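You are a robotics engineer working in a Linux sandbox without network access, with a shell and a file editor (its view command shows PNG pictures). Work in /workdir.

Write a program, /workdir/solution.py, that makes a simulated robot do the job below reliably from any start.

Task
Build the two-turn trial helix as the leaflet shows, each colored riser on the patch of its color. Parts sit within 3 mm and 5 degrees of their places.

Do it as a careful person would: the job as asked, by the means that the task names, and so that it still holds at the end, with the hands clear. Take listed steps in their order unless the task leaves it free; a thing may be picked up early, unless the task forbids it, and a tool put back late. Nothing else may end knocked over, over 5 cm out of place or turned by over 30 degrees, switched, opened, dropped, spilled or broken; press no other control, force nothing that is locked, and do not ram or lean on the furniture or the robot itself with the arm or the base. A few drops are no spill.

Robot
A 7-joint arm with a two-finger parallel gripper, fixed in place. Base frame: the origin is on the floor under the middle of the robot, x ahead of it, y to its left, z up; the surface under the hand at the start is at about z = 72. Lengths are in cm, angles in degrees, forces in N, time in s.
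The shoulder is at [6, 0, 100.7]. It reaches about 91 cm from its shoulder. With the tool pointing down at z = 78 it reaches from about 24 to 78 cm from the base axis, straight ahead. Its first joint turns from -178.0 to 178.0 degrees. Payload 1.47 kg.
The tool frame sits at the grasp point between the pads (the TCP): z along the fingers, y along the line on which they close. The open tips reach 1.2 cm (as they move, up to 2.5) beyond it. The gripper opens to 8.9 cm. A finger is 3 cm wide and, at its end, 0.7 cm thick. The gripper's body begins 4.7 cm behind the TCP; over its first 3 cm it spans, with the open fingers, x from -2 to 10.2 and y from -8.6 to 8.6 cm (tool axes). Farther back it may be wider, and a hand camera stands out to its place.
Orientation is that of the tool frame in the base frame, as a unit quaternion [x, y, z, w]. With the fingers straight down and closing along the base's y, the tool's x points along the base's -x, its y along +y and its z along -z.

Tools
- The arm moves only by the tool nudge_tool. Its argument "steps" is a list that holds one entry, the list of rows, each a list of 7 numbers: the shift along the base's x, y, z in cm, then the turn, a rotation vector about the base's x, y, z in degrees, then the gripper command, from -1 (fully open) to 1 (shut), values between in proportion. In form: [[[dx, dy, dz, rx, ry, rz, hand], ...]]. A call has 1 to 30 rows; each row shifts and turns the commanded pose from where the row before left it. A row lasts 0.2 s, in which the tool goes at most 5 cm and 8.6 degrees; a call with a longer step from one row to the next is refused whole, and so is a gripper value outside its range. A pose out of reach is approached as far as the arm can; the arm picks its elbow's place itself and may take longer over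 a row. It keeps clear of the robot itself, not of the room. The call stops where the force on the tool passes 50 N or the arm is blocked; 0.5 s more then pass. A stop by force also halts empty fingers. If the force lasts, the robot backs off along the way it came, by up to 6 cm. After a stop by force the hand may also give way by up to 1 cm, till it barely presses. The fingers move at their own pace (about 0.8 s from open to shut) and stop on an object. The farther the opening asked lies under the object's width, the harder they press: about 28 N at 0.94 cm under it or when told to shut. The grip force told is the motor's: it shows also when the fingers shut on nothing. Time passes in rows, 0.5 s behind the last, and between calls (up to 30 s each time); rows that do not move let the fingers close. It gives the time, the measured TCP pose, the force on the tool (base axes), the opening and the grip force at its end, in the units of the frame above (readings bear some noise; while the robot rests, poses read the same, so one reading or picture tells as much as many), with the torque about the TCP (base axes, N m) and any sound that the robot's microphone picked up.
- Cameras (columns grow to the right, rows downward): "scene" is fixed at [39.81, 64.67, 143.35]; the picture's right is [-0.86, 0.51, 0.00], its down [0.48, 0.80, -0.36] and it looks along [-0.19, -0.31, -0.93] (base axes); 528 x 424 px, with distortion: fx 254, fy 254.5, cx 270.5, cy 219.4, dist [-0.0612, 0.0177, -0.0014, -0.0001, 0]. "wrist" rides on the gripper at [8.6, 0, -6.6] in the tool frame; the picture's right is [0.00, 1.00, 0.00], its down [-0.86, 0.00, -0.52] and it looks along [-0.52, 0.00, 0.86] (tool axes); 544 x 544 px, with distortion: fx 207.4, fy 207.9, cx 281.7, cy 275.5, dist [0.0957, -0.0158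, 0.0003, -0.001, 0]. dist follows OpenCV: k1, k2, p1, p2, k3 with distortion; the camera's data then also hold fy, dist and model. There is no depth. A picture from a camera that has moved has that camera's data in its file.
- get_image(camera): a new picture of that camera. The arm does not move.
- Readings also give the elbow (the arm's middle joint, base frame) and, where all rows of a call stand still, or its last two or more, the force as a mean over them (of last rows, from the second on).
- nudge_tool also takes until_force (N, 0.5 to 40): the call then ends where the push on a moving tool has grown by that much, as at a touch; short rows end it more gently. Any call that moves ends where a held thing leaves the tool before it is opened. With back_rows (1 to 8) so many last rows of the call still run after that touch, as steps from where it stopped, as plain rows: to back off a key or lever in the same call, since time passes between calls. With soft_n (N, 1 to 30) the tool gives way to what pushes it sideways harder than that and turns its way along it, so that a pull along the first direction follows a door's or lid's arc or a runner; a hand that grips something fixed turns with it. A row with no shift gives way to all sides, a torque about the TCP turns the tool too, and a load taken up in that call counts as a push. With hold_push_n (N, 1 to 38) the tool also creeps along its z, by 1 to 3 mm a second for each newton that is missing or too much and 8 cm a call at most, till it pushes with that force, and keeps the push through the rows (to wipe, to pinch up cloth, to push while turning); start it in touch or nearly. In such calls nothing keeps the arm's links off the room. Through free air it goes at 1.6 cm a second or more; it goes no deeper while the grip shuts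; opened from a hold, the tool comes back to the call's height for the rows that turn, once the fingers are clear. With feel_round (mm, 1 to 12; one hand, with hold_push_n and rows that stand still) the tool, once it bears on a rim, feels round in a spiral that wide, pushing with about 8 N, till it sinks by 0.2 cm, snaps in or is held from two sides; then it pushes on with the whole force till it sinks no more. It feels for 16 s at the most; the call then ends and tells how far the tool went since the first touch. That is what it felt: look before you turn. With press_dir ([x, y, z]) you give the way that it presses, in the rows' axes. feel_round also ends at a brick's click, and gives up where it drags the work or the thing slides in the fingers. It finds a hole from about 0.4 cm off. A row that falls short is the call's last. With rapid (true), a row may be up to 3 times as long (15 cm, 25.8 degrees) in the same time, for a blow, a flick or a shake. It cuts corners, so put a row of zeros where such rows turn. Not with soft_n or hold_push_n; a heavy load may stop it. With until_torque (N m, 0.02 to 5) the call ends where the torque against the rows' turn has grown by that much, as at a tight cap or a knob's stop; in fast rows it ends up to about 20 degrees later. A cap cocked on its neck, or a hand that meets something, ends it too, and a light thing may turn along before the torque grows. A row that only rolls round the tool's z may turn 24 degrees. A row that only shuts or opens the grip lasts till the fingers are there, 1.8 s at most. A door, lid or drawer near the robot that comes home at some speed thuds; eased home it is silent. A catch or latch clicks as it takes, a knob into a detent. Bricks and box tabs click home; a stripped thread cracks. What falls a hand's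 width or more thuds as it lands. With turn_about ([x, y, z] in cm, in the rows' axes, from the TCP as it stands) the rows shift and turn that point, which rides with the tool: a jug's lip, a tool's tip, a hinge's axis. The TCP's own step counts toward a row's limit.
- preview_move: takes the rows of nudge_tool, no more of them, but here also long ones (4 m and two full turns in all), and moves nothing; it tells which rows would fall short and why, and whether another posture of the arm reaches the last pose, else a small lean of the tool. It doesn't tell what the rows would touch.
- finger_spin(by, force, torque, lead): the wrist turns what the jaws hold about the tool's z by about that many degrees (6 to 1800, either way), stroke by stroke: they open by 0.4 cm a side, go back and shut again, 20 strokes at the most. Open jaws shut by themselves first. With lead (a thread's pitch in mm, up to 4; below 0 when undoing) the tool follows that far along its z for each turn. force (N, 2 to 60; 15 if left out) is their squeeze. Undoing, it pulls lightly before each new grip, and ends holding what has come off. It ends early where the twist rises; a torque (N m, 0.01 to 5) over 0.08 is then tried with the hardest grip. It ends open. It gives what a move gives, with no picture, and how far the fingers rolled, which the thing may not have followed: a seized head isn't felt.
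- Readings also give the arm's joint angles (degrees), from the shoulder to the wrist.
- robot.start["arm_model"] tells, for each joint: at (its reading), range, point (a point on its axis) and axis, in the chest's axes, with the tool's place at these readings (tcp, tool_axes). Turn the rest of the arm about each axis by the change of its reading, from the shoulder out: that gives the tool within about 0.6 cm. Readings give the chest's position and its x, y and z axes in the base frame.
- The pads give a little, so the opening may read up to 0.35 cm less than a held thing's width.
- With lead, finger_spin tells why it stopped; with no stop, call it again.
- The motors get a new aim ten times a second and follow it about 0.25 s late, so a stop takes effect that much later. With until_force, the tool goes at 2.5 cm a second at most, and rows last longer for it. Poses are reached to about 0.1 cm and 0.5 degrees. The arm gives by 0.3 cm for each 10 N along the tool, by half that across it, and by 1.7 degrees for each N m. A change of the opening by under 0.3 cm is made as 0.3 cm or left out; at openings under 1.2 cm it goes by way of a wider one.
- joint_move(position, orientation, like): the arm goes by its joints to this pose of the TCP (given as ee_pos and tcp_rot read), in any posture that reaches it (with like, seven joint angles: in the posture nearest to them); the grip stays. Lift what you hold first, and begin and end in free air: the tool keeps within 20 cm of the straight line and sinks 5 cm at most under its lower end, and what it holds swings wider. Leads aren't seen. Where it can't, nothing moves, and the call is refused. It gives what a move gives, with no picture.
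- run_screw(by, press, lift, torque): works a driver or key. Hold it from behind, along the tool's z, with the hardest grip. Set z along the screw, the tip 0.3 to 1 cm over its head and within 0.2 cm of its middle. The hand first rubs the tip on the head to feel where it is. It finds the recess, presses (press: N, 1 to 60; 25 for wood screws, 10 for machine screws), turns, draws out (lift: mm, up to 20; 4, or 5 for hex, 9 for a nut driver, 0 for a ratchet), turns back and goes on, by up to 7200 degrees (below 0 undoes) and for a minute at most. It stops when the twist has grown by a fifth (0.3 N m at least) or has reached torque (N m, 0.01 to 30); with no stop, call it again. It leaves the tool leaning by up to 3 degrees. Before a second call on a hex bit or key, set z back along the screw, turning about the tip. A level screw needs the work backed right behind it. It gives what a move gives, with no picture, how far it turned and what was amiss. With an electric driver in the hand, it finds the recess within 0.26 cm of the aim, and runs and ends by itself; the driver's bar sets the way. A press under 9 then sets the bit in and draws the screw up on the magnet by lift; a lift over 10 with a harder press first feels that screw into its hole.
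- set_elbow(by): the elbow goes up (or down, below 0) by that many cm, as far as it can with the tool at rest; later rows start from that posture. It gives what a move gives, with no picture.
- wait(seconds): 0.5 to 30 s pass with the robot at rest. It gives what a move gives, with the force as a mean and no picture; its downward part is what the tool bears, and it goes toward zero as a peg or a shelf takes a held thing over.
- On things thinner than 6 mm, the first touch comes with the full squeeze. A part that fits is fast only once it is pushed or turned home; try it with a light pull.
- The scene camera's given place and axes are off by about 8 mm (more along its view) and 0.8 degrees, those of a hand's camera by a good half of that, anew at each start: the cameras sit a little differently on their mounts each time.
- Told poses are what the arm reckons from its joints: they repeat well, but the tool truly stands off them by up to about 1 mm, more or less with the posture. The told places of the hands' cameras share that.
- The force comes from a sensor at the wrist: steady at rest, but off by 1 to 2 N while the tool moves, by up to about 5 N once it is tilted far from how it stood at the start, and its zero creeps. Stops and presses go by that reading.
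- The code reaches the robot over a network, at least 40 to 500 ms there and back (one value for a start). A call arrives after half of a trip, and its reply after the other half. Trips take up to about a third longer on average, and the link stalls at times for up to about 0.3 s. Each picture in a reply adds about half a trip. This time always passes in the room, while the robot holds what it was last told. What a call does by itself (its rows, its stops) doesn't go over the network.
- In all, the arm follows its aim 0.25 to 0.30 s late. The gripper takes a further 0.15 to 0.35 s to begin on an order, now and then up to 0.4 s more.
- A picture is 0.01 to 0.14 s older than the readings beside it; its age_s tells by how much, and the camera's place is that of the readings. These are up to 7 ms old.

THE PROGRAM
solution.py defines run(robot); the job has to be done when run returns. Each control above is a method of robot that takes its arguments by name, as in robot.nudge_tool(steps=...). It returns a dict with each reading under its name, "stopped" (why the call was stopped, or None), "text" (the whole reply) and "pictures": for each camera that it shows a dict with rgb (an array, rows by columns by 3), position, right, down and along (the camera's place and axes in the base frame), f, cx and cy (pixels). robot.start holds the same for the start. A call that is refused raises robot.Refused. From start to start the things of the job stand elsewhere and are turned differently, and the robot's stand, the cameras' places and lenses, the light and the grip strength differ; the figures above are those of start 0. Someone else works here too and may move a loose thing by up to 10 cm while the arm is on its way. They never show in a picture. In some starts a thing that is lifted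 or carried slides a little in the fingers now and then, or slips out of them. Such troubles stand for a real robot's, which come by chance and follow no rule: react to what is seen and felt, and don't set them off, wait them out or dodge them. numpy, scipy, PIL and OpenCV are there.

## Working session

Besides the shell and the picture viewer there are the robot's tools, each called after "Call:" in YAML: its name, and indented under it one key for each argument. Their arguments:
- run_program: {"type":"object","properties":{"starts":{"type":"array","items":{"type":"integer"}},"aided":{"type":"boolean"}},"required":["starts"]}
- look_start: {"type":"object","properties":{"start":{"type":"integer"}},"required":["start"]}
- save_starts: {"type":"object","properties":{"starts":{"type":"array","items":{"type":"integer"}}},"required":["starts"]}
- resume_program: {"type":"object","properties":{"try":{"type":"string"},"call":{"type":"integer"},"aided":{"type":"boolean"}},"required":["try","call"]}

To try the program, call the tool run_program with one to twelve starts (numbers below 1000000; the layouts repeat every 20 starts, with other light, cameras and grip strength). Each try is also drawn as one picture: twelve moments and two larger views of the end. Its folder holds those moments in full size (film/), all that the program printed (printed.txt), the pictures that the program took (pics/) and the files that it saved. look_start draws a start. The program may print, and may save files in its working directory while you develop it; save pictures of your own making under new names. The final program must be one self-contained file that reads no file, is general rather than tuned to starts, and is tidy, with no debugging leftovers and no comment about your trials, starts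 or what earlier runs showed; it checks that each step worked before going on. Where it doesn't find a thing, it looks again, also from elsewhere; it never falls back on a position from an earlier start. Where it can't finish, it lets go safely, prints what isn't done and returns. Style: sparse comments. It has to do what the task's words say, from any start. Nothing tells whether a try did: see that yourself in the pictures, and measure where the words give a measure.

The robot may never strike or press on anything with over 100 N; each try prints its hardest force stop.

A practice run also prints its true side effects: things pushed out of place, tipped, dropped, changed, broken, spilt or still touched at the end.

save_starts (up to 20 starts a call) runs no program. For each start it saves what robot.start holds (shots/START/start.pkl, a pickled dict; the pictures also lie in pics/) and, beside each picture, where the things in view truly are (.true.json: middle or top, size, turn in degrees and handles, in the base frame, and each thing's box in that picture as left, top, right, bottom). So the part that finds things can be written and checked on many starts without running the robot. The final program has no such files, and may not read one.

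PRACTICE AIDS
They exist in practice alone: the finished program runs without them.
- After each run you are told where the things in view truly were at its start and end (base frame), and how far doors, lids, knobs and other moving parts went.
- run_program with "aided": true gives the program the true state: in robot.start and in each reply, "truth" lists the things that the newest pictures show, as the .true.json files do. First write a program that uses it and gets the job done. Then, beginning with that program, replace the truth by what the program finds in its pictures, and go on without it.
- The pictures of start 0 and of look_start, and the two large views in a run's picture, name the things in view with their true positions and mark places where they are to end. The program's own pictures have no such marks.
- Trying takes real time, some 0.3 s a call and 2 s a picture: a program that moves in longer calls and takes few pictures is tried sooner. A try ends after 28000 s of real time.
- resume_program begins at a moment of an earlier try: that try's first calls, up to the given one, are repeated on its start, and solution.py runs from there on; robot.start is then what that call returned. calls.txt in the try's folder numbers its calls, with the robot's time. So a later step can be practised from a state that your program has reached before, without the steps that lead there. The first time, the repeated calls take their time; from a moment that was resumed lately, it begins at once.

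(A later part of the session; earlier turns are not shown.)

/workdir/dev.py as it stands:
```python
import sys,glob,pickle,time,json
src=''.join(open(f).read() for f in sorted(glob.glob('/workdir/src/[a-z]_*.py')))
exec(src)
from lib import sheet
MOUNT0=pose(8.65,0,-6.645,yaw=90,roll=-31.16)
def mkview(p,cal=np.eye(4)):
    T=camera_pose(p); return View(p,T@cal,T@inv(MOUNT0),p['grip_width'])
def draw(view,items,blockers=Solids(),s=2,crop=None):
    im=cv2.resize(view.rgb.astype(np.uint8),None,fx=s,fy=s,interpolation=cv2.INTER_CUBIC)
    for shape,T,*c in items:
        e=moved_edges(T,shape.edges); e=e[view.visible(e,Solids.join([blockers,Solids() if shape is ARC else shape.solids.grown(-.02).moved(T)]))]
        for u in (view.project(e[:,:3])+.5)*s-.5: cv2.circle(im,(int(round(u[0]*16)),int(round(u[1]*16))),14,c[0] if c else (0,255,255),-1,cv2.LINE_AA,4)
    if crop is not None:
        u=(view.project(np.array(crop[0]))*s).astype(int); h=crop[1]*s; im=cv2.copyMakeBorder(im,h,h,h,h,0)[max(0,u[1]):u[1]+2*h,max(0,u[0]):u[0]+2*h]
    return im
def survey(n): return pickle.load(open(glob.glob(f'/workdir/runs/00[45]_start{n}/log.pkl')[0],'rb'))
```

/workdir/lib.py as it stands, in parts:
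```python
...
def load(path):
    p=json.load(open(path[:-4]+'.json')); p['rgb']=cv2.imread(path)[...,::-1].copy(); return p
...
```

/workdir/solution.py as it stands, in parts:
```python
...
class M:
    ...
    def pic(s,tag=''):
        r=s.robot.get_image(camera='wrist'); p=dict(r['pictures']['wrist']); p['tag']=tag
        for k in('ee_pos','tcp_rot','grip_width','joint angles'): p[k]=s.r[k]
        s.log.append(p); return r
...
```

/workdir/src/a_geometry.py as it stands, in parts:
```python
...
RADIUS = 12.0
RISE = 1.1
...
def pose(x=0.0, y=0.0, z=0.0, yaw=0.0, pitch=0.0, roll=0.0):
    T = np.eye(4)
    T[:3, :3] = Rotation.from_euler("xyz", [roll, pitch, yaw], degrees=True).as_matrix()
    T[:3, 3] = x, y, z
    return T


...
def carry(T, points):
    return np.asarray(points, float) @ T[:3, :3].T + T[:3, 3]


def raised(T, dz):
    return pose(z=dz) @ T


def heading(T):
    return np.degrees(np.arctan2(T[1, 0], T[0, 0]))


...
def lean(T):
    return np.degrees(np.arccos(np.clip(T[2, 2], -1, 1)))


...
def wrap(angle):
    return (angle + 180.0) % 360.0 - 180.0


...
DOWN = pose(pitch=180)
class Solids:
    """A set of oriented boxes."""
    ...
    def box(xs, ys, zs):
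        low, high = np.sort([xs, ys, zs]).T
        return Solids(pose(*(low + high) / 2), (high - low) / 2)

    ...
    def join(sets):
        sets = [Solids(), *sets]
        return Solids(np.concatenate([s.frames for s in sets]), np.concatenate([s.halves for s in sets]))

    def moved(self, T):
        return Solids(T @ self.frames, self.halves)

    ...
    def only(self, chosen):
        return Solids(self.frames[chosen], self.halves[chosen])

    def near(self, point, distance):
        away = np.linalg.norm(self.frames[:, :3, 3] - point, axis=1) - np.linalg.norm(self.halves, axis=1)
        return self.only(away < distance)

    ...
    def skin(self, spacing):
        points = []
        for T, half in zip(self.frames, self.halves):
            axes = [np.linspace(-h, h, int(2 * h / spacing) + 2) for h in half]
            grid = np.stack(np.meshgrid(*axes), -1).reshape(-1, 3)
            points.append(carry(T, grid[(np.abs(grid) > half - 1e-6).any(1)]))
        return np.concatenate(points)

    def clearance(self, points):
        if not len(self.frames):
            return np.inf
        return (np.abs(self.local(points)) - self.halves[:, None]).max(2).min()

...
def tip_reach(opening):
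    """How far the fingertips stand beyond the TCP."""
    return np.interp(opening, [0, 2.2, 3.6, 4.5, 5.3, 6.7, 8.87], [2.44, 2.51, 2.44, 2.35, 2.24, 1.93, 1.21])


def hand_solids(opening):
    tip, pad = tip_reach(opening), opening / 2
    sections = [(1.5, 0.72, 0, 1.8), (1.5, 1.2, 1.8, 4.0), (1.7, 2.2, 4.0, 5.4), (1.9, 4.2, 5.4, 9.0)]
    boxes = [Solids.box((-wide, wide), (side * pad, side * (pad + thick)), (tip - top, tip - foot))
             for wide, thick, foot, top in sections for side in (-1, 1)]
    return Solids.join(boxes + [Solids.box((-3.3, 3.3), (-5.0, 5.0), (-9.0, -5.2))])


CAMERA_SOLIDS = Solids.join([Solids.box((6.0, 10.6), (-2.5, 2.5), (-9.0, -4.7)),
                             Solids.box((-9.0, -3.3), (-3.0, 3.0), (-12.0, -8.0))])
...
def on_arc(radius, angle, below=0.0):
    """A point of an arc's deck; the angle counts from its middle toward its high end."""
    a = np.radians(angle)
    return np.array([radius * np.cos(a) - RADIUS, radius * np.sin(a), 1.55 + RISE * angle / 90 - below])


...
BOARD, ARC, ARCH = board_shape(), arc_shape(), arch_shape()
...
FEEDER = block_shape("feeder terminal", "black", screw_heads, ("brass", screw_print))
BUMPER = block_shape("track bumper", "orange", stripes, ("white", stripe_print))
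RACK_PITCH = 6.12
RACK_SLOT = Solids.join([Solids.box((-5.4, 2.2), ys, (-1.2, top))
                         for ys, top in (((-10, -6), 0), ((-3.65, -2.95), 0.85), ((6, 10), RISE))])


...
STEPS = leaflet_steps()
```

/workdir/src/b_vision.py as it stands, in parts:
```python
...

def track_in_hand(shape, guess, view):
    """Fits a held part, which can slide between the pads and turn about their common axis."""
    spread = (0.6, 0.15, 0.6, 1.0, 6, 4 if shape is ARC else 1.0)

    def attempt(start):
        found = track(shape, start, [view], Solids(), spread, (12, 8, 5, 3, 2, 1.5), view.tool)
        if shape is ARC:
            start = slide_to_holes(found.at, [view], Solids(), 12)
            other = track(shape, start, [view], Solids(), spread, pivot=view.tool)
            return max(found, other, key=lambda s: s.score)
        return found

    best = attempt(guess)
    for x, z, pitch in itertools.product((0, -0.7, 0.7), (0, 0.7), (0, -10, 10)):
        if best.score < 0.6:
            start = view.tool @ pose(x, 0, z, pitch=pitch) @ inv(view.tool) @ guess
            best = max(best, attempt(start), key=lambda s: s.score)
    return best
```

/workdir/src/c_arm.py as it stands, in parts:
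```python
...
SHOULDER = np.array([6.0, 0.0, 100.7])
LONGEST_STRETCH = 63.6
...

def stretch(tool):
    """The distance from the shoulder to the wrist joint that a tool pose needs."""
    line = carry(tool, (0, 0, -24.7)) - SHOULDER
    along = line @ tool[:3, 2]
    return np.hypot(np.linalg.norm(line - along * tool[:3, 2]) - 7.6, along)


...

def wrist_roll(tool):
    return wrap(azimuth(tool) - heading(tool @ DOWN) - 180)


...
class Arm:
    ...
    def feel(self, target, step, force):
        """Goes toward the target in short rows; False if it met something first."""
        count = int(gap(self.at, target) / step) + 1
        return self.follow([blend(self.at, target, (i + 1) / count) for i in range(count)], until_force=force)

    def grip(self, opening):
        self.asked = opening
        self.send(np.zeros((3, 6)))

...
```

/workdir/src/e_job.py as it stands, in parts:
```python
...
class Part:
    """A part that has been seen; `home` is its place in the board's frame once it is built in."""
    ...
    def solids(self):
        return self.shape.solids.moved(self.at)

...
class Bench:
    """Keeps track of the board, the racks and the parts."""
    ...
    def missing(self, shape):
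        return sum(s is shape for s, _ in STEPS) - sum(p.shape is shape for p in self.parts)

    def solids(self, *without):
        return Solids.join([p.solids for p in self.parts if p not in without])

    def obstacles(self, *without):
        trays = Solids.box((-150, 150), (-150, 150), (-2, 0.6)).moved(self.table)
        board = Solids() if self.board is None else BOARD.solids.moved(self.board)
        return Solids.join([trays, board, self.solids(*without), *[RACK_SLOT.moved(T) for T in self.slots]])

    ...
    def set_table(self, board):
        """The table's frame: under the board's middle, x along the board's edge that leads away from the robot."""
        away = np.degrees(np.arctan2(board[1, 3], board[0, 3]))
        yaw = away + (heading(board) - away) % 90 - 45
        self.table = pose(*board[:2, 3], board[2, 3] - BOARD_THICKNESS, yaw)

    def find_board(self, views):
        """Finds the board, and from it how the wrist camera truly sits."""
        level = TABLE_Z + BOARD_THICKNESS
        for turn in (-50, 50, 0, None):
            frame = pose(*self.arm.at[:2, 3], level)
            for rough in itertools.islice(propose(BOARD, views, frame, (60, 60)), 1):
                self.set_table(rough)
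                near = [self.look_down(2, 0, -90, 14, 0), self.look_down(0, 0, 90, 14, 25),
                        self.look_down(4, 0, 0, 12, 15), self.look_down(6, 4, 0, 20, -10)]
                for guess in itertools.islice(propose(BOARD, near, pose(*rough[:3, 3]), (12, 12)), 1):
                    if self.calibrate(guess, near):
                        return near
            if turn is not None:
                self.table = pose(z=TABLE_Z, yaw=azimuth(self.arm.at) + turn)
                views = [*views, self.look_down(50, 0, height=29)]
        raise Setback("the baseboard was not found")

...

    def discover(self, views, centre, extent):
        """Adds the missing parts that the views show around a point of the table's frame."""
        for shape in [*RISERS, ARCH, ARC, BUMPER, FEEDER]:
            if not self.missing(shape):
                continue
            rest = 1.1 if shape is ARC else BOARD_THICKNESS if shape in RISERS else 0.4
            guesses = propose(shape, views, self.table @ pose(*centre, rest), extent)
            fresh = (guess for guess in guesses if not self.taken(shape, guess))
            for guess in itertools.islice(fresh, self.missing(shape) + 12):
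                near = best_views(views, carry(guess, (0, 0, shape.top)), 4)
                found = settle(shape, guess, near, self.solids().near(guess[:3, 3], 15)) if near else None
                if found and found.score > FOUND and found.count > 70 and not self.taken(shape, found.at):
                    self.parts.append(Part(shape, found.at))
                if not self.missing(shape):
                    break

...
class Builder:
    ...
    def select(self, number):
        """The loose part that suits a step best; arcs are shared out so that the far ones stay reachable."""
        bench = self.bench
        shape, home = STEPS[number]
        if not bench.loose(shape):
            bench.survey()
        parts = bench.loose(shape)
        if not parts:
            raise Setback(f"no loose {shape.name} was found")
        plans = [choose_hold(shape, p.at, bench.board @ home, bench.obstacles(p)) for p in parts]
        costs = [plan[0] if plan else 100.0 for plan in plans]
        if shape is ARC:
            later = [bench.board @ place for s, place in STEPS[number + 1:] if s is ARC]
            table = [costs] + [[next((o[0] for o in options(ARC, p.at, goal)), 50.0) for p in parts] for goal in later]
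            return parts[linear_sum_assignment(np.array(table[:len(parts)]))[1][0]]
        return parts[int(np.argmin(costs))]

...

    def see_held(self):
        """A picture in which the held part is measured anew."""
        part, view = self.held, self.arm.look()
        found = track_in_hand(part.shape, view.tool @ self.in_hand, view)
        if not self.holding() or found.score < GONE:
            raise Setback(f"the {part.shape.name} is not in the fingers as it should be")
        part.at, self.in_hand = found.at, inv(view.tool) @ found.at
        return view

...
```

```bash
cd /workdir && python3 - <<'EOF'
s=open('src/a_geometry.py').read()
s=s.replace('''RACK_SLOT = Solids.join([Solids.box((-5.4, 2.2), ys, (-1.2, top))
                         for ys, top in (((-10, -6), 0), ((-3.65, -2.95), 0.85), ((6, 10), RISE))])
''','''RACK_SLOT = Solids.join([Solids.box((-14.2, 2.3), (-12.2, 12.2), (-2, -0.6)),
                         *[Solids.box((-5.4, 2.2), ys, (-2, top))
                           for ys, top in (((-10, -6), 0), ((-3.65, -2.95), 0.85), ((6, 10), RISE))]])
''')
s=s.replace("return np.degrees(np.arctan2(T[1, 0], T[0, 0]))","return np.degrees(np.arctan2(T[..., 1, 0], T[..., 0, 0]))")
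s=s.replace("np.clip(T[2, 2], -1, 1)","np.clip(T[..., 2, 2], -1, 1)")
open('src/a_geometry.py','w').write(s)

s=open('src/c_arm.py').read()
i=s.index('def stretch'); j=s.index('def wrist_roll')
s=s[:i]+'''def to_wrist(tool):
    return tool[..., :3, 3] - 24.7 * tool[..., :3, 2] - SHOULDER


def stretch(tool):
    """The distance from the shoulder to the wrist joint that a tool pose needs."""
    line, axis = to_wrist(tool), tool[..., :3, 2]
    return np.hypot(np.linalg.norm(np.cross(line, axis), axis=-1) - 7.6, (line * axis).sum(-1))


def azimuth(tool):
    line = to_wrist(tool)
    return np.degrees(np.arctan2(line[..., 1], line[..., 0]))


'''+s[j:]
open('src/c_arm.py','w').write(s)

s=open('src/e_job.py').read()
s=s.replace('''        trays = Solids.box((-150, 150), (-150, 150), (-2, 0.6)).moved(self.table)
''','''        table = Solids.box((-150, 150), (-150, 150), (-3, 0)).moved(self.table)
''').replace("return Solids.join([trays, board,","return Solids.join([table, board,")
s=s.replace("[[next((o[0] for o in options(ARC, p.at, goal)), 50.0) for p in parts] for goal in later]","[[min(hold_costs(ARC, p.at, goal).min(), 50) for p in parts] for goal in later]")
open('src/e_job.py','w').write(s)
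EOF
cat > src/d_holds.py <<'EOF'


# ---------------------------------------------------------------- ways to hold a part

PLAY = 1.1


class Hold:
    """A pose of the tool in a part's frame, with the width between the pads."""

    def __init__(self, cost, tool, width):
        self.cost, self.tool, self.width = cost, tool, width


@functools.cache
def holds(shape):
    """Holds at several spots, depths and slants; the plainer ones cost less."""
    slants = [0]
    if shape is ARC:
        spots = [(abs(a) / 10, pose(*on_arc(RADIUS - 0.05, a), yaw=a + 90), 4.1) for a in range(-30, 31, 5)]
        depths, slants = [(0, 1.2), (0.4, 0.9), (1.8, 0.6)], [0, -7, 7, -14, 14]
    elif shape in (FEEDER, BUMPER):
        spots = [(abs(y), pose(0, y, shape.top, 90), 3.8) for y in (0, -0.6, 0.6, -0.95, 0.95, -1.25, 1.25)]
        spots += [(abs(x) / 2, pose(x, 0, shape.top), 1.85) for x in (0, -1, 1, -2, 2)]
        depths = [(0, 1.05), (0.4, 0.8), (1.5, 0.55)]
    else:
        spots = [(abs(x) / 2, pose(x, 0, shape.top), 4.0) for x in (0, -1.2, 1.2, -2.4, 2.4)]
        spots += [(2.5, pose(0, 0, shape.top, 90), 7.3)]
        depths = [(0, 1.8), (0.3, 1.3), (0.6, 0.9)]
    found = []
    for flip, slant, tilt in itertools.product((0, 180), slants, range(-32, 33, 8)):
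        turned = pose(z=-0.25, yaw=flip) @ DOWN @ pose(roll=slant) @ pose(pitch=tilt)
        awkward = abs(tilt) / 20 + (tilt / 24) ** 2 + abs(slant) / 5
        for (cost, spot, width), (shallow, depth) in itertools.product(spots, depths):
            beyond = depth - 0.25 + width / 2 * np.sin(np.radians(abs(slant)))
            found.append(Hold(cost + shallow + awkward, spot @ turned @ pose(z=beyond - tip_reach(width)), width))
    return found, np.array([hold.cost for hold in found]), np.array([hold.tool for hold in found])


@functools.cache
def hand_points(width):
    hand = hand_solids(width + PLAY).moved(pose(z=tip_reach(width) - tip_reach(width + PLAY)))
    tips = np.arange(len(hand.frames)) < 2
    return hand.only(tips).skin(0.45), Solids.join([hand.only(~tips), CAMERA_SOLIDS]).skin(1.1)


def strain(tools):
    """The cost of tool poses for the arm, infinite out of reach."""
    reach, roll = np.maximum(stretch(tools), stretch(raised(tools, 4))), np.abs(wrist_roll(tools))
    cost = np.maximum(0, reach - 62) * 0.7 + np.maximum(0, roll - 150) * 0.08 + roll * 0.001
    return np.where(reach > LONGEST_STRETCH, np.inf, cost)


def crowding(tool, width, obstacles):
    """The cost of the room that the opened hand has there and on its way up, infinite with none."""
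    tips, body = (carry(tool, points) for points in hand_points(width))
    tips = np.concatenate([tips + (0, 0, z) for z in (0, 1.5)])
    room = obstacles.near(tips.mean(0), 7).clearance(tips)
    if room > 0.08:
        room = min(room, obstacles.near(tool[:3, 3], 15).clearance(body) - 0.1)
    return np.inf if room <= 0.08 else 12 * max(0.0, 0.45 - room)


def hold_costs(shape, at, goal):
    """What each hold costs where the part is and at its goal, for each turn of the part there."""
    _, costs, tools = holds(shape)
    costs = costs + strain(at @ tools) + np.maximum(0, lean(at @ tools @ DOWN) - 10) / 30
    return np.array([costs + strain(goal @ turn @ tools) for turn in shape.turns])


def choose_hold(shape, at, goal, obstacles):
    """The best hold for taking a part to a goal, as cost, hold and the part's turn there, or None."""
    best = None
    around_part = Solids.join([obstacles, shape.solids.moved(at)])
    costs = hold_costs(shape, at, goal)
    for t, h in zip(*np.unravel_index(np.argsort(costs, axis=None), costs.shape)):
        cost, hold, turn = costs[t, h], holds(shape)[0][h], shape.turns[t]
        if cost >= (best[0] if best else np.inf):
            break
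        cost += crowding(at @ hold.tool, hold.width, around_part)
        if cost < np.inf:
            cost += crowding(goal @ turn @ hold.tool, hold.width, obstacles)
        if cost < (best[0] if best else np.inf):
            best = cost, hold, turn
    return best
EOF
cat > t_plan2.py <<'EOF'
from dev import *
det={**pickle.load(open('det0.pkl','rb')),**pickle.load(open('det10.pkl','rb'))}
SH={s.name:s for s,_ in STEPS}
def descr(shape,h):
    tip=carry(h.tool,(0,0,tip_reach(h.width))); z=h.tool[:3,2]
    return f"({tip[0]:.1f},{tip[1]:.1f},d{shape.top-tip[2]:.1f},x{np.degrees(np.arcsin(z[0])):.0f},y{np.degrees(np.arcsin(z[1])):.0f})"
for n in map(int,sys.argv[1:]):
    b=Bench(None); b.board,ps,b.slots=det[n]; b.set_table(b.board); b.parts=[Part(SH[k],T) for k,T in ps]
    J=Builder.__new__(Builder); J.bench=b; txt=[]; t1=time.time()
    for k,(shape,home) in enumerate(STEPS):
        p=J.select(k); plan=choose_hold(shape,p.at,b.board@home,b.obstacles(p))
        if not plan or plan[0]>2.5: txt.append(f'{k}:'+shape.name[:2]+('%.1f'%plan[0]+descr(shape,plan[1]) if plan else 'XXX'))
        p.at=b.board@home; p.home=home
    print(n,round(time.time()-t1),' '.join(txt),flush=True)
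EOF
export OMP_NUM_THREADS=1 OPENBLAS_NUM_THREADS=1; python3 t_plan2.py 0 1 2 3 4 5 6 7 8 9 > /tmp/a.txt & python3 t_plan2.py 10 11 12 13 14 15 16 17 18 19 > /tmp/b.txt; wait; cat /tmp/a.txt /tmp/b.txt
```

```text
0 8 
1 11 
2 10 17:ro2.8(-0.4,3.0,d0.7,x2,y-8)
3 22 15:ro3.1(-0.4,3.0,d1.0,x2,y-8) 17:ro5.3(0.0,0.1,d0.8,x7,y8) 18:tr4.2(-0.0,1.2,d0.5,x-0,y-0)
4 14 7:fe3.2(0.0,-0.9,d0.5,x0,y8) 17:ro4.1(-0.4,2.8,d1.0,x4,y-15)
5 6 
6 18 15:ro4.6(-0.4,2.9,d0.7,x4,y-15) 18:tr2.9(0.0,1.3,d0.8,x0,y8)
7 17 15:ro5.1(-0.3,2.9,d0.9,x11,y-14) 17:ro3.5(0.1,0.1,d1.1,x7,y8)
8 7 17:ro3.0(-0.1,0.8,d1.1,x1,y-16)
9 17 14:ro6.1(-0.1,1.9,d0.7,x9,y-15) 15:roXXX 17:roXXX
10 22 15:ro3.4(0.1,-0.1,d1.1,x7,y-8) 17:ro6.2(-0.3,2.9,d0.9,x11,y-14)
11 25 17:ro4.2(-0.4,2.8,d1.0,x4,y-15) 18:tr3.5(-0.0,-0.0,d0.5,x-0,y-8)
12 10 17:ro3.2(-0.4,3.0,d1.0,x2,y-8)
13 9 17:ro5.9(-0.4,-0.4,d1.6,x-13,y-16)
14 17 14:ro3.5(-0.4,3.0,d0.7,x2,y-8) 18:tr3.4(-0.0,-0.0,d0.5,x-0,y-8)
15 8 
16 15 13:ro3.1(-0.1,0.2,d0.9,x0,y16) 14:ro4.6(0.0,0.9,d1.1,x8,y-7) 15:ro12.7(-0.3,2.8,d0.6,x14,y-29) 17:roXXX
17 18 7:fe2.6(0.0,-1.2,d0.8,x0,y0) 15:ro5.9(-0.3,2.9,d0.9,x11,y-14) 17:ro6.4(0.2,0.0,d1.1,x14,y0)
18 10 17:ro3.7(-0.4,2.8,d1.0,x4,y-15)
19 13 7:fe2.9(0.0,-1.2,d0.5,x0,y0) 18:tr3.5(0.0,0.1,d0.5,x0,y16)
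```

```bash
cd /workdir && cat > t_far.py <<'EOF'
from dev import *
det={**pickle.load(open('det0.pkl','rb')),**pickle.load(open('det10.pkl','rb'))}
SH={s.name:s for s,_ in STEPS}
H=[]
for flip,slant,tilt in itertools.product((0,180),range(-28,29,7),range(-48,49,8)):
    turned=pose(z=-.25,yaw=flip)@DOWN@pose(roll=slant)@pose(pitch=tilt)
    for a in range(-35,36,5):
        for depth in (1.2,.9,.6,.3):
            beyond=depth-.25+2.05*np.sin(np.radians(abs(slant)))
            H.append(((a,flip,slant,tilt,depth),pose(*on_arc(11.95,a),yaw=a+90)@turned@pose(z=beyond-tip_reach(4.1))))
tools=np.array([h[1] for h in H]); P=np.array([h[0] for h in H])
for n in (9,16,10,17):
    b=Bench(None); b.board,ps,b.slots=det[n]; b.set_table(b.board)
    arcs=sorted([T for k,T in ps if 'arc' in k and 'arch' not in k],key=lambda T:-np.hypot(T[0,3]-6,T[1,3]))
    for T in arcs[:2]:
        d=T[:2,3]-(6,0); print(n,'dist',np.hypot(*d).round(1),'robot dir in arc frame',np.round(wrap(np.degrees(np.arctan2(d[1],d[0]))-heading(T))),'lean',lean(T).round(1),'z',T[2,3].round(2))
        obs=Solids.join([b.obstacles(),ARC.solids.moved(T)])
        st=stretch(T@tools); 
        for maxs,maxt in ((0,32),(0,48),(7,32),(14,32),(14,48),(21,32)):
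            idx=np.where((abs(P[:,2])<=maxs)&(abs(P[:,3])<=maxt)&(P[:,4]>.5))[0]
            for i in idx[np.argsort(st[idx])]:
                c=crowding(T@tools[i],4.1,obs)
                if c<3: print('   ',maxs,maxt,'stretch',st[i].round(1),P[i],round(c,1)); break
EOF
python3 t_far.py
```

```text
9 dist 82.5 robot dir in arc frame -25.0 lean 0.4 z 73.1
    0 32 stretch 65.7 [ 15.  180.    0.  -32.    0.6] 1.3
    0 48 stretch 64.6 [ 15.  180.    0.  -40.    0.6] 2.9
    7 32 stretch 63.8 [ 15.  180.   -7.  -32.    0.6] 2.8
    14 32 stretch 63.8 [15.   0.   7.  32.   0.6] 2.8
    14 48 stretch 63.8 [ 15.  180.   -7.  -32.    0.6] 2.8
    21 32 stretch 63.8 [ 15.  180.   -7.  -32.    0.6] 2.8
9 dist 78.8 robot dir in arc frame 18.0 lean 0.2 z 73.3
    0 32 stretch 66.7 [ -5.    0.    0.  -32.    0.6] 2.8
    0 48 stretch 66.7 [ -5.    0.    0.  -32.    0.6] 2.8
    7 32 stretch 64.7 [ -5.    0.    7.  -24.    0.6] 1.9
    14 32 stretch 64.7 [ -5.    0.    7.  -24.    0.6] 1.9
    14 48 stretch 64.7 [ -5.    0.    7.  -24.    0.6] 1.9
    21 32 stretch 64.7 [ -5.    0.    7.  -24.    0.6] 1.9
16 dist 81.6 robot dir in arc frame -25.0 lean 0.3 z 73.23
    0 32 stretch 64.8 [ 15.  180.    0.  -32.    0.6] 1.3
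    0 48 stretch 63.7 [15.   0.   0.  40.   0.6] 2.9
    7 32 stretch 62.9 [ 15.  180.   -7.  -32.    0.6] 1.5
    14 32 stretch 62.9 [ 15.  180.   -7.  -32.    0.6] 1.5
    14 48 stretch 62.0 [15.   0.   7.  40.   0.6] 3.0
    21 32 stretch 62.9 [ 15.  180.   -7.  -32.    0.6] 1.5
16 dist 79.6 robot dir in arc frame 18.0 lean 0.3 z 73.26
    0 32 stretch 68.2 [ -5.  180.    0.   24.    1.2] 2.9
    0 48 stretch 68.2 [ -5.  180.    0.   24.    1.2] 2.9
    7 32 stretch 65.5 [ -5.  180.   -7.   24.    0.6] 2.3
    14 32 stretch 65.5 [ -5.    0.    7.  -24.    0.6] 2.3
    14 48 stretch 65.5 [ -5.  180.   -7.   24.    0.6] 2.3
    21 32 stretch 65.5 [ -5.  180.   -7.   24.    0.6] 2.3
10 dist 79.5 robot dir in arc frame -30.0 lean 0.5 z 73.25
    0 32 stretch 61.8 [ 15.  180.    0.  -32.    0.6] 1.3
    0 48 stretch 60.5 [15.   0.   0.  40.   0.6] 2.9
    7 32 stretch 60.0 [ 15.  180.   -7.  -32.    0.6] 1.1
    14 32 stretch 60.0 [ 15.  180.   -7.  -32.    0.6] 1.1
    14 48 stretch 58.9 [15.   0.   7.  40.   0.6] 2.6
    21 32 stretch 60.0 [ 15.  180.   -7.  -32.    0.6] 1.1
10 dist 74.2 robot dir in arc frame -33.0 lean 2.3 z 73.18
    0 32 stretch 56.7 [ 15.  180.    0.  -32.    0.6] 1.4
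    0 48 stretch 55.3 [15.   0.   0.  40.   0.6] 2.9
    7 32 stretch 55.0 [ 15.  180.   -7.  -32.    0.6] 1.1
    14 32 stretch 55.0 [ 15.  180.   -7.  -32.    0.6] 1.1
    14 48 stretch 53.8 [15.   0.   7.  40.   0.6] 2.6
    21 32 stretch 55.0 [ 15.  180.   -7.  -32.    0.6] 1.1
17 dist 77.5 robot dir in arc frame -27.0 lean 3.9 z 73.02
    0 32 stretch 61.9 [15.   0.   0.  32.   0.6] 2.0
    0 48 stretch 61.4 [10.   0.   0.  48.   0.6] 2.8
    7 32 stretch 59.9 [ 15.  180.   -7.  -32.    0.6] 1.1
    14 32 stretch 59.9 [ 15.  180.   -7.  -32.    0.6] 1.1
    14 48 stretch 58.8 [ 15.  180.   -7.  -40.    0.6] 2.6
    21 32 stretch 59.9 [ 15.  180.   -7.  -32.    0.6] 1.1
17 dist 74.5 robot dir in arc frame 19.0 lean 5.0 z 73.11
    0 32 stretch 64.3 [ -5.    0.    0.  -32.    0.6] 2.7
    0 48 stretch 64.3 [ -5.    0.    0.  -32.    0.6] 2.7
    7 32 stretch 61.8 [ -5.    0.    7.  -32.    0.6] 2.0
    14 32 stretch 61.7 [-5.   0.  14.  -8.   0.6] 2.9
    14 48 stretch 61.7 [-5.   0.  14.  -8.   0.6] 2.9
    21 32 stretch 61.7 [-5.   0.  14.  -8.   0.6] 2.9
```

```bash
cd /workdir
cat > dbg.py <<'EOF'


# ================= dev only
import pickle as _pk, time as _tm, traceback as _tb
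_LOG=[]; _SN=[]; _ST={'calls':0,'t':0,'t0':_tm.time()}
def _log(*a): _LOG.append(f"[{_ST['calls']:3d} {_ST['t']:5.0f}s] "+' '.join(str(x) for x in a))
def _f(v,n=2): return '('+' '.join(f'{x:.{n}f}' for x in np.ravel(v))+')'
def _d(A,B):
    D=inv(A)@B; return _f(D[:3,3])+_f(Rotation.from_matrix(D[:3,:3]).as_rotvec(degrees=True),1)
class _Spy:
    def __init__(s,r): s.r=r; s.start=r.start; s.Refused=r.Refused
    def nudge_tool(s,**k):
        r=s.r.nudge_tool(**k); _ST['calls']+=1; _ST['t']=r.get('time',0)
        if r['stopped'] or 'until_force' in k or 'heard' in r['text'] or 'sound' in r['text']:
            _log('   nudge',len(k['steps'][0]),'F',_f(r['ft_force'],1),'w',r['grip_width'],'z',r['ee_pos'][2],(r['stopped'] or '')[:110],r.get('sound',''))
        _SN.append(('nudge',_ST['calls'],k,{a:b for a,b in r.items() if a!='pictures'}))
        return r
    def get_image(s,**k):
        r=s.r.get_image(**k); _ST['calls']+=1
        b=_ST['b']
        _SN.append(('look',_ST['calls'],dict(cam=k['camera'],truth=r.get('truth'),board=b.bench.board,table=b.bench.table,slots=list(b.bench.slots),parts=[(p.shape.name,p.at,p.home,p is b.held) for p in b.bench.parts],in_hand=b.in_hand,mount=b.arm.mount,err=b.arm.mount_error,opening=b.arm.opening)))
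        return r
    def __getattr__(s,n):
        f=getattr(s.r,n)
        def g(**k):
            r=f(**k); _ST['calls']+=1; _log('   ',n,r['text'][:200].replace('\n',' ')); return r
        return g
def _wrap(owner,name,after=None,before=None):
    f=getattr(owner,name) if not isinstance(owner,dict) else owner[name]
    def g(*a,**k):
        c=before(*a,**k) if before else None
        try: r=f(*a,**k)
        except Setback as e:
            if not hasattr(e,'seen'): e.seen=1; _log('!!!',name,e)
            raise
        if after: after(r,c,*a,**k)
        return r
    if isinstance(owner,dict): owner[name]=g
    else: setattr(owner,name,g)
_G=globals()
_wrap(Builder,'__init__',lambda r,c,s,*a:_ST.update(b=s))
_wrap(Builder,'build',None,lambda s,n:_log('=== step',n,STEPS[n][0].name))
_wrap(Bench,'calibrate',lambda r,c,s,*a:_log('calibrate',r,_d(np.eye(4),s.arm.mount_error),'board',_f(s.board[:3,3]) if r else ''))
_wrap(Bench,'discover',lambda r,c,s,*a:_log('discover: missing',[x.name for x in dict(STEPS) if s.missing(x)]))
_wrap(Bench,'review',lambda r,c,s,*a:r and _log('  review gone',[(p.shape.name,_f(p.at[:3,3],1)) for p in r]))
_wrap(Bench,'align',lambda r,c,s,v,p:_log('  align',r,_f(carry(s.board@inv(c),p)-p),'%.2f'%(wrap(heading(s.board)-heading(c)))),lambda s,*a:s.board)
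def _insp(r,c,s,part,goal):
    h=r[0]; _log('  inspect moved',_d(c,part.at),'lean %.1f'%lean(part.at),'at',_f(part.at[:3,3],1),'hold %.1f'%h.cost,_f(carry(h.tool,(0,0,tip_reach(h.width))),1),'tilt %.0f'%lean(h.tool@DOWN),'w',h.width)
_wrap(Builder,'inspect',_insp,lambda s,part,goal:part.at)
_wrap(Builder,'pick',lambda r,c,s,*a:_log('  picked w',s.arm.opening))
_wrap(_G,'track_in_hand',lambda r,c,shape,g,v:_log('  in hand %.2f/%d'%(r.score,r.count),_d(g,r.at)))
_wrap(Builder,'seat_of',lambda r,c,s,shape,home,v:_log('  seat vs nominal',_d(s.bench.board@home,r),'| part vs seat',_d(r,s.held.at) if s.held else ''))
_wrap(Builder,'insert',lambda r,c,s,home:_log('  inserted',_d(r,s.arm.at@s.in_hand)))
def _conf(r,c,s,part,home,seat): _log('  confirm',_d(s.bench.board@home,_ST['last'].at),'%.2f/%d'%(_ST['last'].score,_ST['last'].count))
_wrap(_G,'track',lambda r,c,*a,**k:_ST.update(last=r))
_wrap(Builder,'confirm',_conf)
for _n in ('hover','see_held','select','release'): _wrap(Builder,_n)
_run=run
def run(robot):
    try: _run(_Spy(robot))
    except Exception: _log(_tb.format_exc()); print(_tb.format_exc()[-600:])
    finally:
        _log('real',round(_tm.time()-_ST['t0']),'cpu',round(_tm.process_time()))
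        open('dbg.txt','w').write('\n'.join(_LOG)+'\n'); _pk.dump(_SN,open('dbg.pkl','wb'))
EOF
cat > mk.sh <<'EOF'
#!/bin/sh
cd /workdir
if [ "$1" = final ]; then cat src/[a-z]_*.py > solution.py; else cat src/[a-z]_*.py dbg.py > solution.py; fi
python3 -c "import ast;exec(open('solution.py').read())" && wc -l solution.py
EOF
chmod +x mk.sh; ./mk.sh
```

```text
1244 solution.py
```

Call:
run_program:
  starts: [0]
  aided: true

```text
start 0: the program ran to its end; ended at 397 s after 187 calls; force stops 0; side effects: none; picture: runs/006_start0/film.png
truly, at the start (base frame, cm): helix baseboard middle [42.8, 31.0, 72.8], turned -45.0 degrees; red riser middle [34.7, 39.1, 74.3], turned 45.0 degrees; yellow riser middle [34.7, 22.9, 74.8], turned -45.0 degrees; green riser middle [51.4, 39.4, 75.4], turned -45.0 degrees; blue riser middle [50.9, 22.8, 75.9], turned 45.0 degrees; arch riser middle [6.0, 48.1, 75.5], turned 50.0 degrees; arch riser middle [12.5, 42.6, 75.5], turned 50.0 degrees; arch riser middle [48.7, 5.0, 75.5], turned 39.0 degrees; arch riser middle [55.9, 0.7, 75.5], turned 45.0 degrees; arch riser middle [60.8, -9.6, 75.2], turned -166.0 degrees; roadbed arc middle [17.9, 48.9, 74.2], turned -40.0 degrees; roadbed arc middle [61.7, 6.6, 74.2], turned -45.0 degrees; roadbed arc middle [21.8, 53.5, 74.2], turned -40.0 degrees; roadbed arc middle [66.0, 10.9, 74.2], turned -45.0 degrees; roadbed arc middle [25.8, 58.2, 74.2], turned -40.0 degrees; roadbed arc middle [70.3, 15.2, 74.2], turned -45.0 degrees
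truly, at the end (base frame, cm): helix baseboard middle [42.8, 31.0, 72.8], turned -45.0 degrees; red riser middle [30.9, 31.1, 74.3], turned 0.0 degrees; yellow riser middle [42.8, 19.0, 74.8], turned 90.0 degrees; green riser middle [54.9, 31.0, 75.4], turned 0.0 degrees; blue riser middle [42.9, 43.0, 75.9], turned 90.0 degrees; arch riser middle [6.0, 48.1, 75.5], turned 50.0 degrees; arch riser middle [12.5, 42.6, 75.5], turned 50.0 degrees; arch riser middle [48.7, 5.0, 75.5], turned 39.0 degrees; arch riser middle [55.9, 0.7, 75.5], turned 45.0 degrees; arch riser middle [60.8, -9.6, 75.2], turned -166.0 degrees; roadbed arc middle [17.9, 48.9, 74.2], turned -40.0 degrees; roadbed arc middle [35.4, 23.7, 75.3], turned 135.0 degrees; roadbed arc middle [21.8, 53.5, 74.2], turned -40.0 degrees; roadbed arc middle [50.3, 38.4, 77.5], turned -45.0 degrees; roadbed arc middle [25.8, 58.2, 74.2], turned -40.0 degrees; roadbed arc middle [50.2, 23.6, 76.4], turned -135.0 degrees
step 6: the roadbed arc is no longer in its place
step 7: the arm fell short of its aim
step 8: the arm fell short of its aim
step 8: the arm fell short of its aim
step 8: the arm fell short of its aim
```

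```bash
cd /workdir && cat runs/006_start0/dbg.txt | cut -c1-220
```

```text
[ 10    33s] calibrate True (-0.12 -0.25 0.35)(-0.1 0.0 0.3) board (42.78 31.14 73.00)
[ 30    67s] discover: missing []
[ 30    67s] === step 0 red riser
[ 32    83s]   inspect moved (-0.02 0.06 -0.04)(-0.1 -0.2 -1.7) lean 0.9 at (34.6 39.3 73.0) hold 0.6 (-0.0 0.0 0.5) tilt 0 w 4.0
[ 35    90s]    nudge 16 F (0.2 -0.1 0.0) w 5.08 z 75.78  
[ 37    93s]   picked w 4.0
[ 39    97s]   in hand 0.90/52 (-0.19 -0.02 0.03)(0.4 0.4 -0.2)
[ 39    97s]   align True (-0.00 -0.06 0.00) 0.04
[ 39    97s]   seat vs nominal (-0.00 -0.00 0.00)(0.0 0.0 -0.0) | part vs seat (-0.15 0.28 3.32)(0.7 0.2 -0.2)
[ 41    99s]   in hand 0.92/52 (0.00 0.01 0.01)(0.4 -0.1 -0.0)
[ 41    99s]   align True (0.02 0.03 -0.03) -0.09
[ 41    99s]   seat vs nominal (-0.00 0.00 0.00)(0.0 0.0 -0.0) | part vs seat (0.00 0.01 1.27)(0.2 0.1 -0.1)
[ 43   104s]    nudge 14 F (0.0 -1.5 1.2) w 4.0 z 75.84 stopped in row 13: the force on the tool changed by as much as was asked; the commanded pose now lies on the r 
[ 43   104s]   inserted (-0.02 -0.16 0.01)(-0.1 0.1 -0.0)
[ 47   110s]   align True (-0.04 0.00 0.01) 0.05
[ 47   110s]   confirm (0.03 0.03 -0.02)(-0.1 0.2 -0.1) 0.95/70
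[ 47   110s] === step 1 yellow riser
[ 49   114s]   inspect moved (0.00 -0.04 -0.01)(-0.1 -0.3 -1.0) lean 0.2 at (34.6 23.1 73.0) hold 0.5 (-0.2 0.0 0.7) tilt 8 w 4.0
[ 52   121s]    nudge 15 F (0.2 -0.3 0.2) w 5.08 z 76.12  
[ 54   124s]   picked w 4.0
[ 57   133s]   in hand 0.94/57 (-0.01 0.03 -0.06)(-0.1 -0.5 -0.2)
[ 57   133s]   align True (0.05 0.01 0.03) -0.05
[ 57   133s]   seat vs nominal (0.00 -0.00 0.00)(0.0 0.0 0.0) | part vs seat (-0.04 -0.11 3.20)(-0.2 -0.4 -0.3)
[ 59   135s]   in hand 0.95/57 (0.00 0.00 -0.00)(0.0 -0.0 0.0)
[ 59   135s]   align True (0.00 0.02 -0.00) -0.02
[ 59   135s]   seat vs nominal (0.00 0.00 0.00)(0.0 0.0 0.0) | part vs seat (-0.03 -0.01 1.31)(0.1 0.0 0.3)
[ 61   140s]    nudge 13 F (0.4 -1.4 0.0) w 4.0 z 76.16 stopped in row 13: the force on the tool changed by as much as was asked; the commanded pose now lies on the r 
[ 61   140s]   inserted (0.15 0.13 -0.00)(-0.2 0.0 -0.2)
[ 65   146s]   align True (0.03 0.01 -0.01) 0.10
[ 65   146s]   confirm (-0.02 0.01 -0.04)(-0.0 -0.1 -0.5) 0.90/68
[ 65   146s] === step 2 green riser
[ 67   153s]   inspect moved (0.03 -0.01 -0.01)(0.2 -0.4 -0.4) lean 0.3 at (51.3 39.6 73.0) hold 0.0 (0.0 0.0 1.8) tilt 0 w 4.0
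[ 70   160s]    nudge 16 F (0.4 -0.2 0.1) w 5.08 z 77.07  
[ 72   164s]   picked w 4.0
[ 74   168s]   in hand 0.96/63 (-0.06 0.04 0.10)(0.1 -0.4 -0.2)
[ 74   168s]   align True (0.08 0.08 0.07) -0.07
[ 74   168s]   seat vs nominal (0.00 0.00 0.00)(0.0 0.0 -0.0) | part vs seat (-0.02 -0.10 3.27)(-0.5 -0.5 -0.3)
[ 76   170s]   in hand 0.96/63 (-0.00 -0.00 0.00)(0.0 0.0 -0.0)
[ 76   170s]   align True (-0.00 -0.01 0.06) -0.00
[ 76   170s]   seat vs nominal (0.00 -0.00 0.00)(0.0 0.0 0.0) | part vs seat (0.02 0.02 1.23)(0.1 -0.1 0.2)
[ 78   174s]    nudge 14 F (-0.2 -0.6 0.4) w 4.0 z 77.84 stopped in row 10: the force on the tool changed by as much as was asked; the commanded pose now lies on the r 
[ 80   176s]   in hand 0.93/63 (-0.00 0.00 0.00)(0.0 0.0 -0.0)
[ 80   176s]   align True (-0.04 0.00 -0.03) 0.00
[ 80   176s]   seat vs nominal (0.00 0.00 0.00)(0.0 0.0 0.0) | part vs seat (0.01 -0.08 1.27)(0.1 -0.1 -0.3)
[ 82   180s]    nudge 13 F (-0.2 -1.0 0.5) w 4.0 z 77.89 stopped in row 8: the force on the tool changed by as much as was asked; the commanded pose now lies on the ro 
[ 84   181s]   in hand 0.94/63 (-0.00 0.00 0.00)(0.1 0.0 -0.0)
[ 84   181s]   align True (0.02 -0.00 0.02) -0.00
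[ 84   181s]   seat vs nominal (0.00 0.00 0.00)(0.0 0.0 0.0) | part vs seat (-0.01 -0.11 1.15)(-0.2 0.2 0.2)
[ 86   187s]    nudge 14 F (0.5 -1.0 0.1) w 4.0 z 77.13 stopped in row 14: the force on the tool changed by as much as was asked; the commanded pose now lies on the r 
[ 86   187s]   inserted (0.15 0.15 -0.07)(0.2 0.0 -0.0)
[ 90   192s]   align True (-0.01 0.02 -0.02) 0.00
[ 90   192s]   confirm (0.09 -0.01 -0.07)(0.1 0.2 -0.0) 0.91/82
[ 90   192s] === step 3 blue riser
[ 92   196s]   inspect moved (-0.03 -0.07 -0.04)(-0.1 -0.0 -0.3) lean 0.3 at (50.9 23.0 73.0) hold 0.0 (-0.0 0.0 2.9) tilt 0 w 4.0
[ 95   204s]    nudge 16 F (0.3 0.1 0.1) w 5.08 z 78.23  
[ 97   207s]   picked w 4.0
[ 99   211s]   in hand 0.91/68 (-0.12 -0.03 0.05)(-0.1 0.6 -0.5)
[ 99   211s]   align True (-0.16 -0.04 -0.03) -0.00
[ 99   211s]   seat vs nominal (-0.00 0.00 0.00)(0.0 0.0 0.0) | part vs seat (0.13 -0.07 3.34)(0.1 0.5 -0.8)
[101   213s]   in hand 0.92/68 (0.02 0.00 0.01)(0.1 -0.1 -0.1)
[101   213s]   align True (0.00 -0.03 0.02) -0.01
[101   213s]   seat vs nominal (0.00 0.00 0.00)(0.0 0.0 -0.0) | part vs seat (0.00 -0.05 1.29)(-0.1 0.0 0.2)
[103   218s]    nudge 14 F (0.1 -0.4 0.6) w 4.0 z 79.08 stopped in row 8: the force on the tool changed by as much as was asked; the commanded pose now lies on the ro 
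[105   219s]   in hand 0.92/68 (0.00 -0.00 0.00)(-0.0 0.0 0.0)
[105   219s]   align True (-0.02 0.02 -0.02) -0.01
[105   219s]   seat vs nominal (0.00 0.00 0.00)(0.0 0.0 -0.0) | part vs seat (0.08 0.09 1.21)(0.3 -0.1 -0.3)
[107   223s]    nudge 15 F (0.5 -0.9 0.2) w 4.0 z 78.96 stopped in row 10: the force on the tool changed by as much as was asked; the commanded pose now lies on the r 
[109   225s]   in hand 0.89/68 (0.00 -0.00 0.00)(-0.0 -0.0 0.0)
[109   225s]   align True (-0.01 0.01 -0.01) -0.00
[109   225s]   seat vs nominal (0.00 0.00 0.00)(0.0 0.0 0.0) | part vs seat (-0.02 0.02 1.31)(-0.1 0.1 0.2)
[111   229s]    nudge 14 F (0.3 -0.2 0.4) w 4.0 z 79.09 stopped in row 8: the force on the tool changed by as much as was asked; the commanded pose now lies on the ro 
[113   230s]   in hand 0.90/68 (-0.00 0.00 -0.00)(0.0 0.0 0.0)
[113   230s]   align True (0.00 -0.01 0.02) 0.02
[113   230s]   seat vs nominal (0.00 0.00 0.00)(0.0 0.0 -0.0) | part vs seat (0.22 0.07 1.21)(0.3 -0.1 -0.3)
[115   235s]    nudge 13 F (1.2 -0.5 0.2) w 4.0 z 78.28 stopped in row 13: the force on the tool changed by as much as was asked; the commanded pose now lies on the r 
[115   235s]   inserted (-0.16 -0.04 -0.03)(-0.0 0.2 -0.0)
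[119   241s]   align True (0.02 -0.01 -0.02) 0.01
[119   241s]   confirm (-0.01 0.06 -0.06)(0.1 -0.3 -0.0) 0.90/86
[119   241s] === step 4 roadbed arc
[121   250s]   inspect moved (-0.03 -0.13 0.01)(0.0 1.5 -0.0) lean 0.4 at (62.8 7.8 73.3) hold 0.0 (-0.1 0.0 0.4) tilt 0 w 4.1
[124   257s]    nudge 15 F (0.4 -0.2 1.8) w 5.2 z 76.29  
[126   261s]   picked w 4.03
[129   271s]   in hand 0.88/165 (0.04 0.00 -0.32)(-0.0 -0.2 -0.4)
[129   271s]   align True (0.18 -0.19 0.04) 0.05
[129   271s]   seat vs nominal (-0.05 -0.00 0.00)(0.0 0.0 -0.1) | part vs seat (0.07 -0.18 3.51)(-0.3 0.1 -0.5)
[131   273s]   in hand 0.87/165 (-0.00 -0.00 -0.00)(-0.0 0.1 0.0)
[131   273s]   align True (-0.01 0.01 -0.00) 0.02
[131   273s]   seat vs nominal (-0.05 -0.01 0.00)(0.0 0.0 -0.1) | part vs seat (0.01 -0.04 1.84)(-0.2 -0.2 -0.0)
[133   280s]    nudge 20 F (0.1 0.0 0.0) w 4.03 z 77.5 stopped in row 20: the force on the tool changed by as much as was asked; the commanded pose now lies on the r 
[133   280s]   inserted (-0.09 0.06 -0.05)(0.1 0.1 -0.0)
[137   285s]   align True (-0.03 0.02 -0.02) -0.03
[137   285s]   confirm (-0.11 0.01 -0.02)(0.1 0.3 -0.0) 0.88/157
[137   285s] === step 5 roadbed arc
[145   302s] discover: missing []
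[145   302s] !!! inspect the roadbed arc is no longer in its place
[145   302s] === step 5 roadbed arc
[147   309s]   inspect moved (-0.16 -0.09 0.11)(-1.6 1.0 -0.1) lean 0.3 at (71.3 16.4 73.3) hold 0.0 (-0.1 -0.0 0.4) tilt 0 w 4.1
[150   317s]    nudge 15 F (0.5 -0.1 2.8) w 5.2 z 76.26  
[152   320s]   picked w 4.03
[154   325s]   in hand 0.60/155 (0.09 -0.03 -0.36)(-1.4 -0.0 -0.7)
[154   325s]   align True (0.01 0.16 -0.01) -0.03
[154   325s]   seat vs nominal (-0.04 -0.00 0.00)(0.0 0.0 0.2) | part vs seat (0.11 -0.02 3.51)(-1.2 0.0 -0.5)
[156   328s]   in hand 0.88/156 (-0.01 -0.04 0.10)(-1.5 0.8 0.3)
[156   328s]   align True (0.02 0.01 0.00) -0.03
[156   328s]   seat vs nominal (-0.03 -0.00 0.00)(0.0 0.0 0.2) | part vs seat (-0.09 -0.05 1.96)(-1.4 1.1 0.1)
[158   331s]   in hand 0.88/156 (-0.00 0.00 -0.00)(-0.0 0.1 0.0)
[158   331s]   align True (0.00 -0.02 0.01) -0.01
[158   331s]   seat vs nominal (-0.04 -0.01 0.00)(0.0 0.0 0.2) | part vs seat (-0.00 0.05 1.83)(-0.2 -0.2 0.1)
[160   338s]    nudge 20 F (0.4 -0.7 0.1) w 4.0 z 78.59 stopped in row 20: the force on the tool changed by as much as was asked; the commanded pose now lies on the r 
[160   338s]   inserted (0.10 -0.01 0.02)(-0.0 -0.0 -0.4)
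[164   343s]   align True (-0.03 0.05 -0.02) 0.01
[164   343s]   confirm (-0.09 0.03 -0.03)(-0.0 0.2 -0.0) 0.89/161
[164   343s] === step 6 roadbed arc
[167   351s] !!! inspect the arm fell short of its aim
[167   351s] === step 6 roadbed arc
[169   354s]   inspect moved (0.02 -0.02 0.01)(-0.1 -0.2 -0.0) lean 0.4 at (66.7 11.8 73.4) hold 0.0 (-0.1 0.0 0.4) tilt 0 w 4.1
[172   362s]    nudge 15 F (0.4 -0.3 -0.2) w 5.2 z 76.07  
[174   365s]   picked w 4.03
[176   369s]   in hand 0.86/165 (0.04 -0.08 0.00)(-0.1 0.1 -0.6)
[176   369s]   align True (-0.05 -0.02 0.02) 0.09
[176   369s]   seat vs nominal (-0.03 0.05 0.00)(0.0 0.0 0.0) | part vs seat (0.27 -0.04 3.87)(0.1 -0.3 -0.7)
[178   371s]   in hand 0.86/165 (-0.00 0.00 -0.00)(-0.0 0.1 0.0)
[178   371s]   align True (0.00 -0.03 -0.00) -0.06
[178   371s]   seat vs nominal (-0.03 0.06 0.00)(0.0 0.0 0.2) | part vs seat (-0.01 0.04 1.89)(-0.1 0.3 -0.3)
[180   378s]    nudge 19 F (0.3 -0.8 0.3) w 4.03 z 79.43 stopped in row 19: the force on the tool changed by as much as was asked; the commanded pose now lies on the r 
[180   378s]   inserted (-0.01 -0.02 0.02)(-0.1 -0.1 0.2)
[184   383s]   align True (0.09 -0.00 0.06) -0.14
[184   383s]   confirm (0.00 0.11 -0.04)(0.1 0.2 0.0) 0.92/157
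[184   383s] === step 7 feeder terminal
[185   390s] !!! inspect the arm fell short of its aim
[185   390s] === step 7 feeder terminal
[186   393s] !!! inspect the arm fell short of its aim
[186   393s] === step 7 feeder terminal
[187   397s] !!! inspect the arm fell short of its aim
[187   397s] real 366 cpu 44
```

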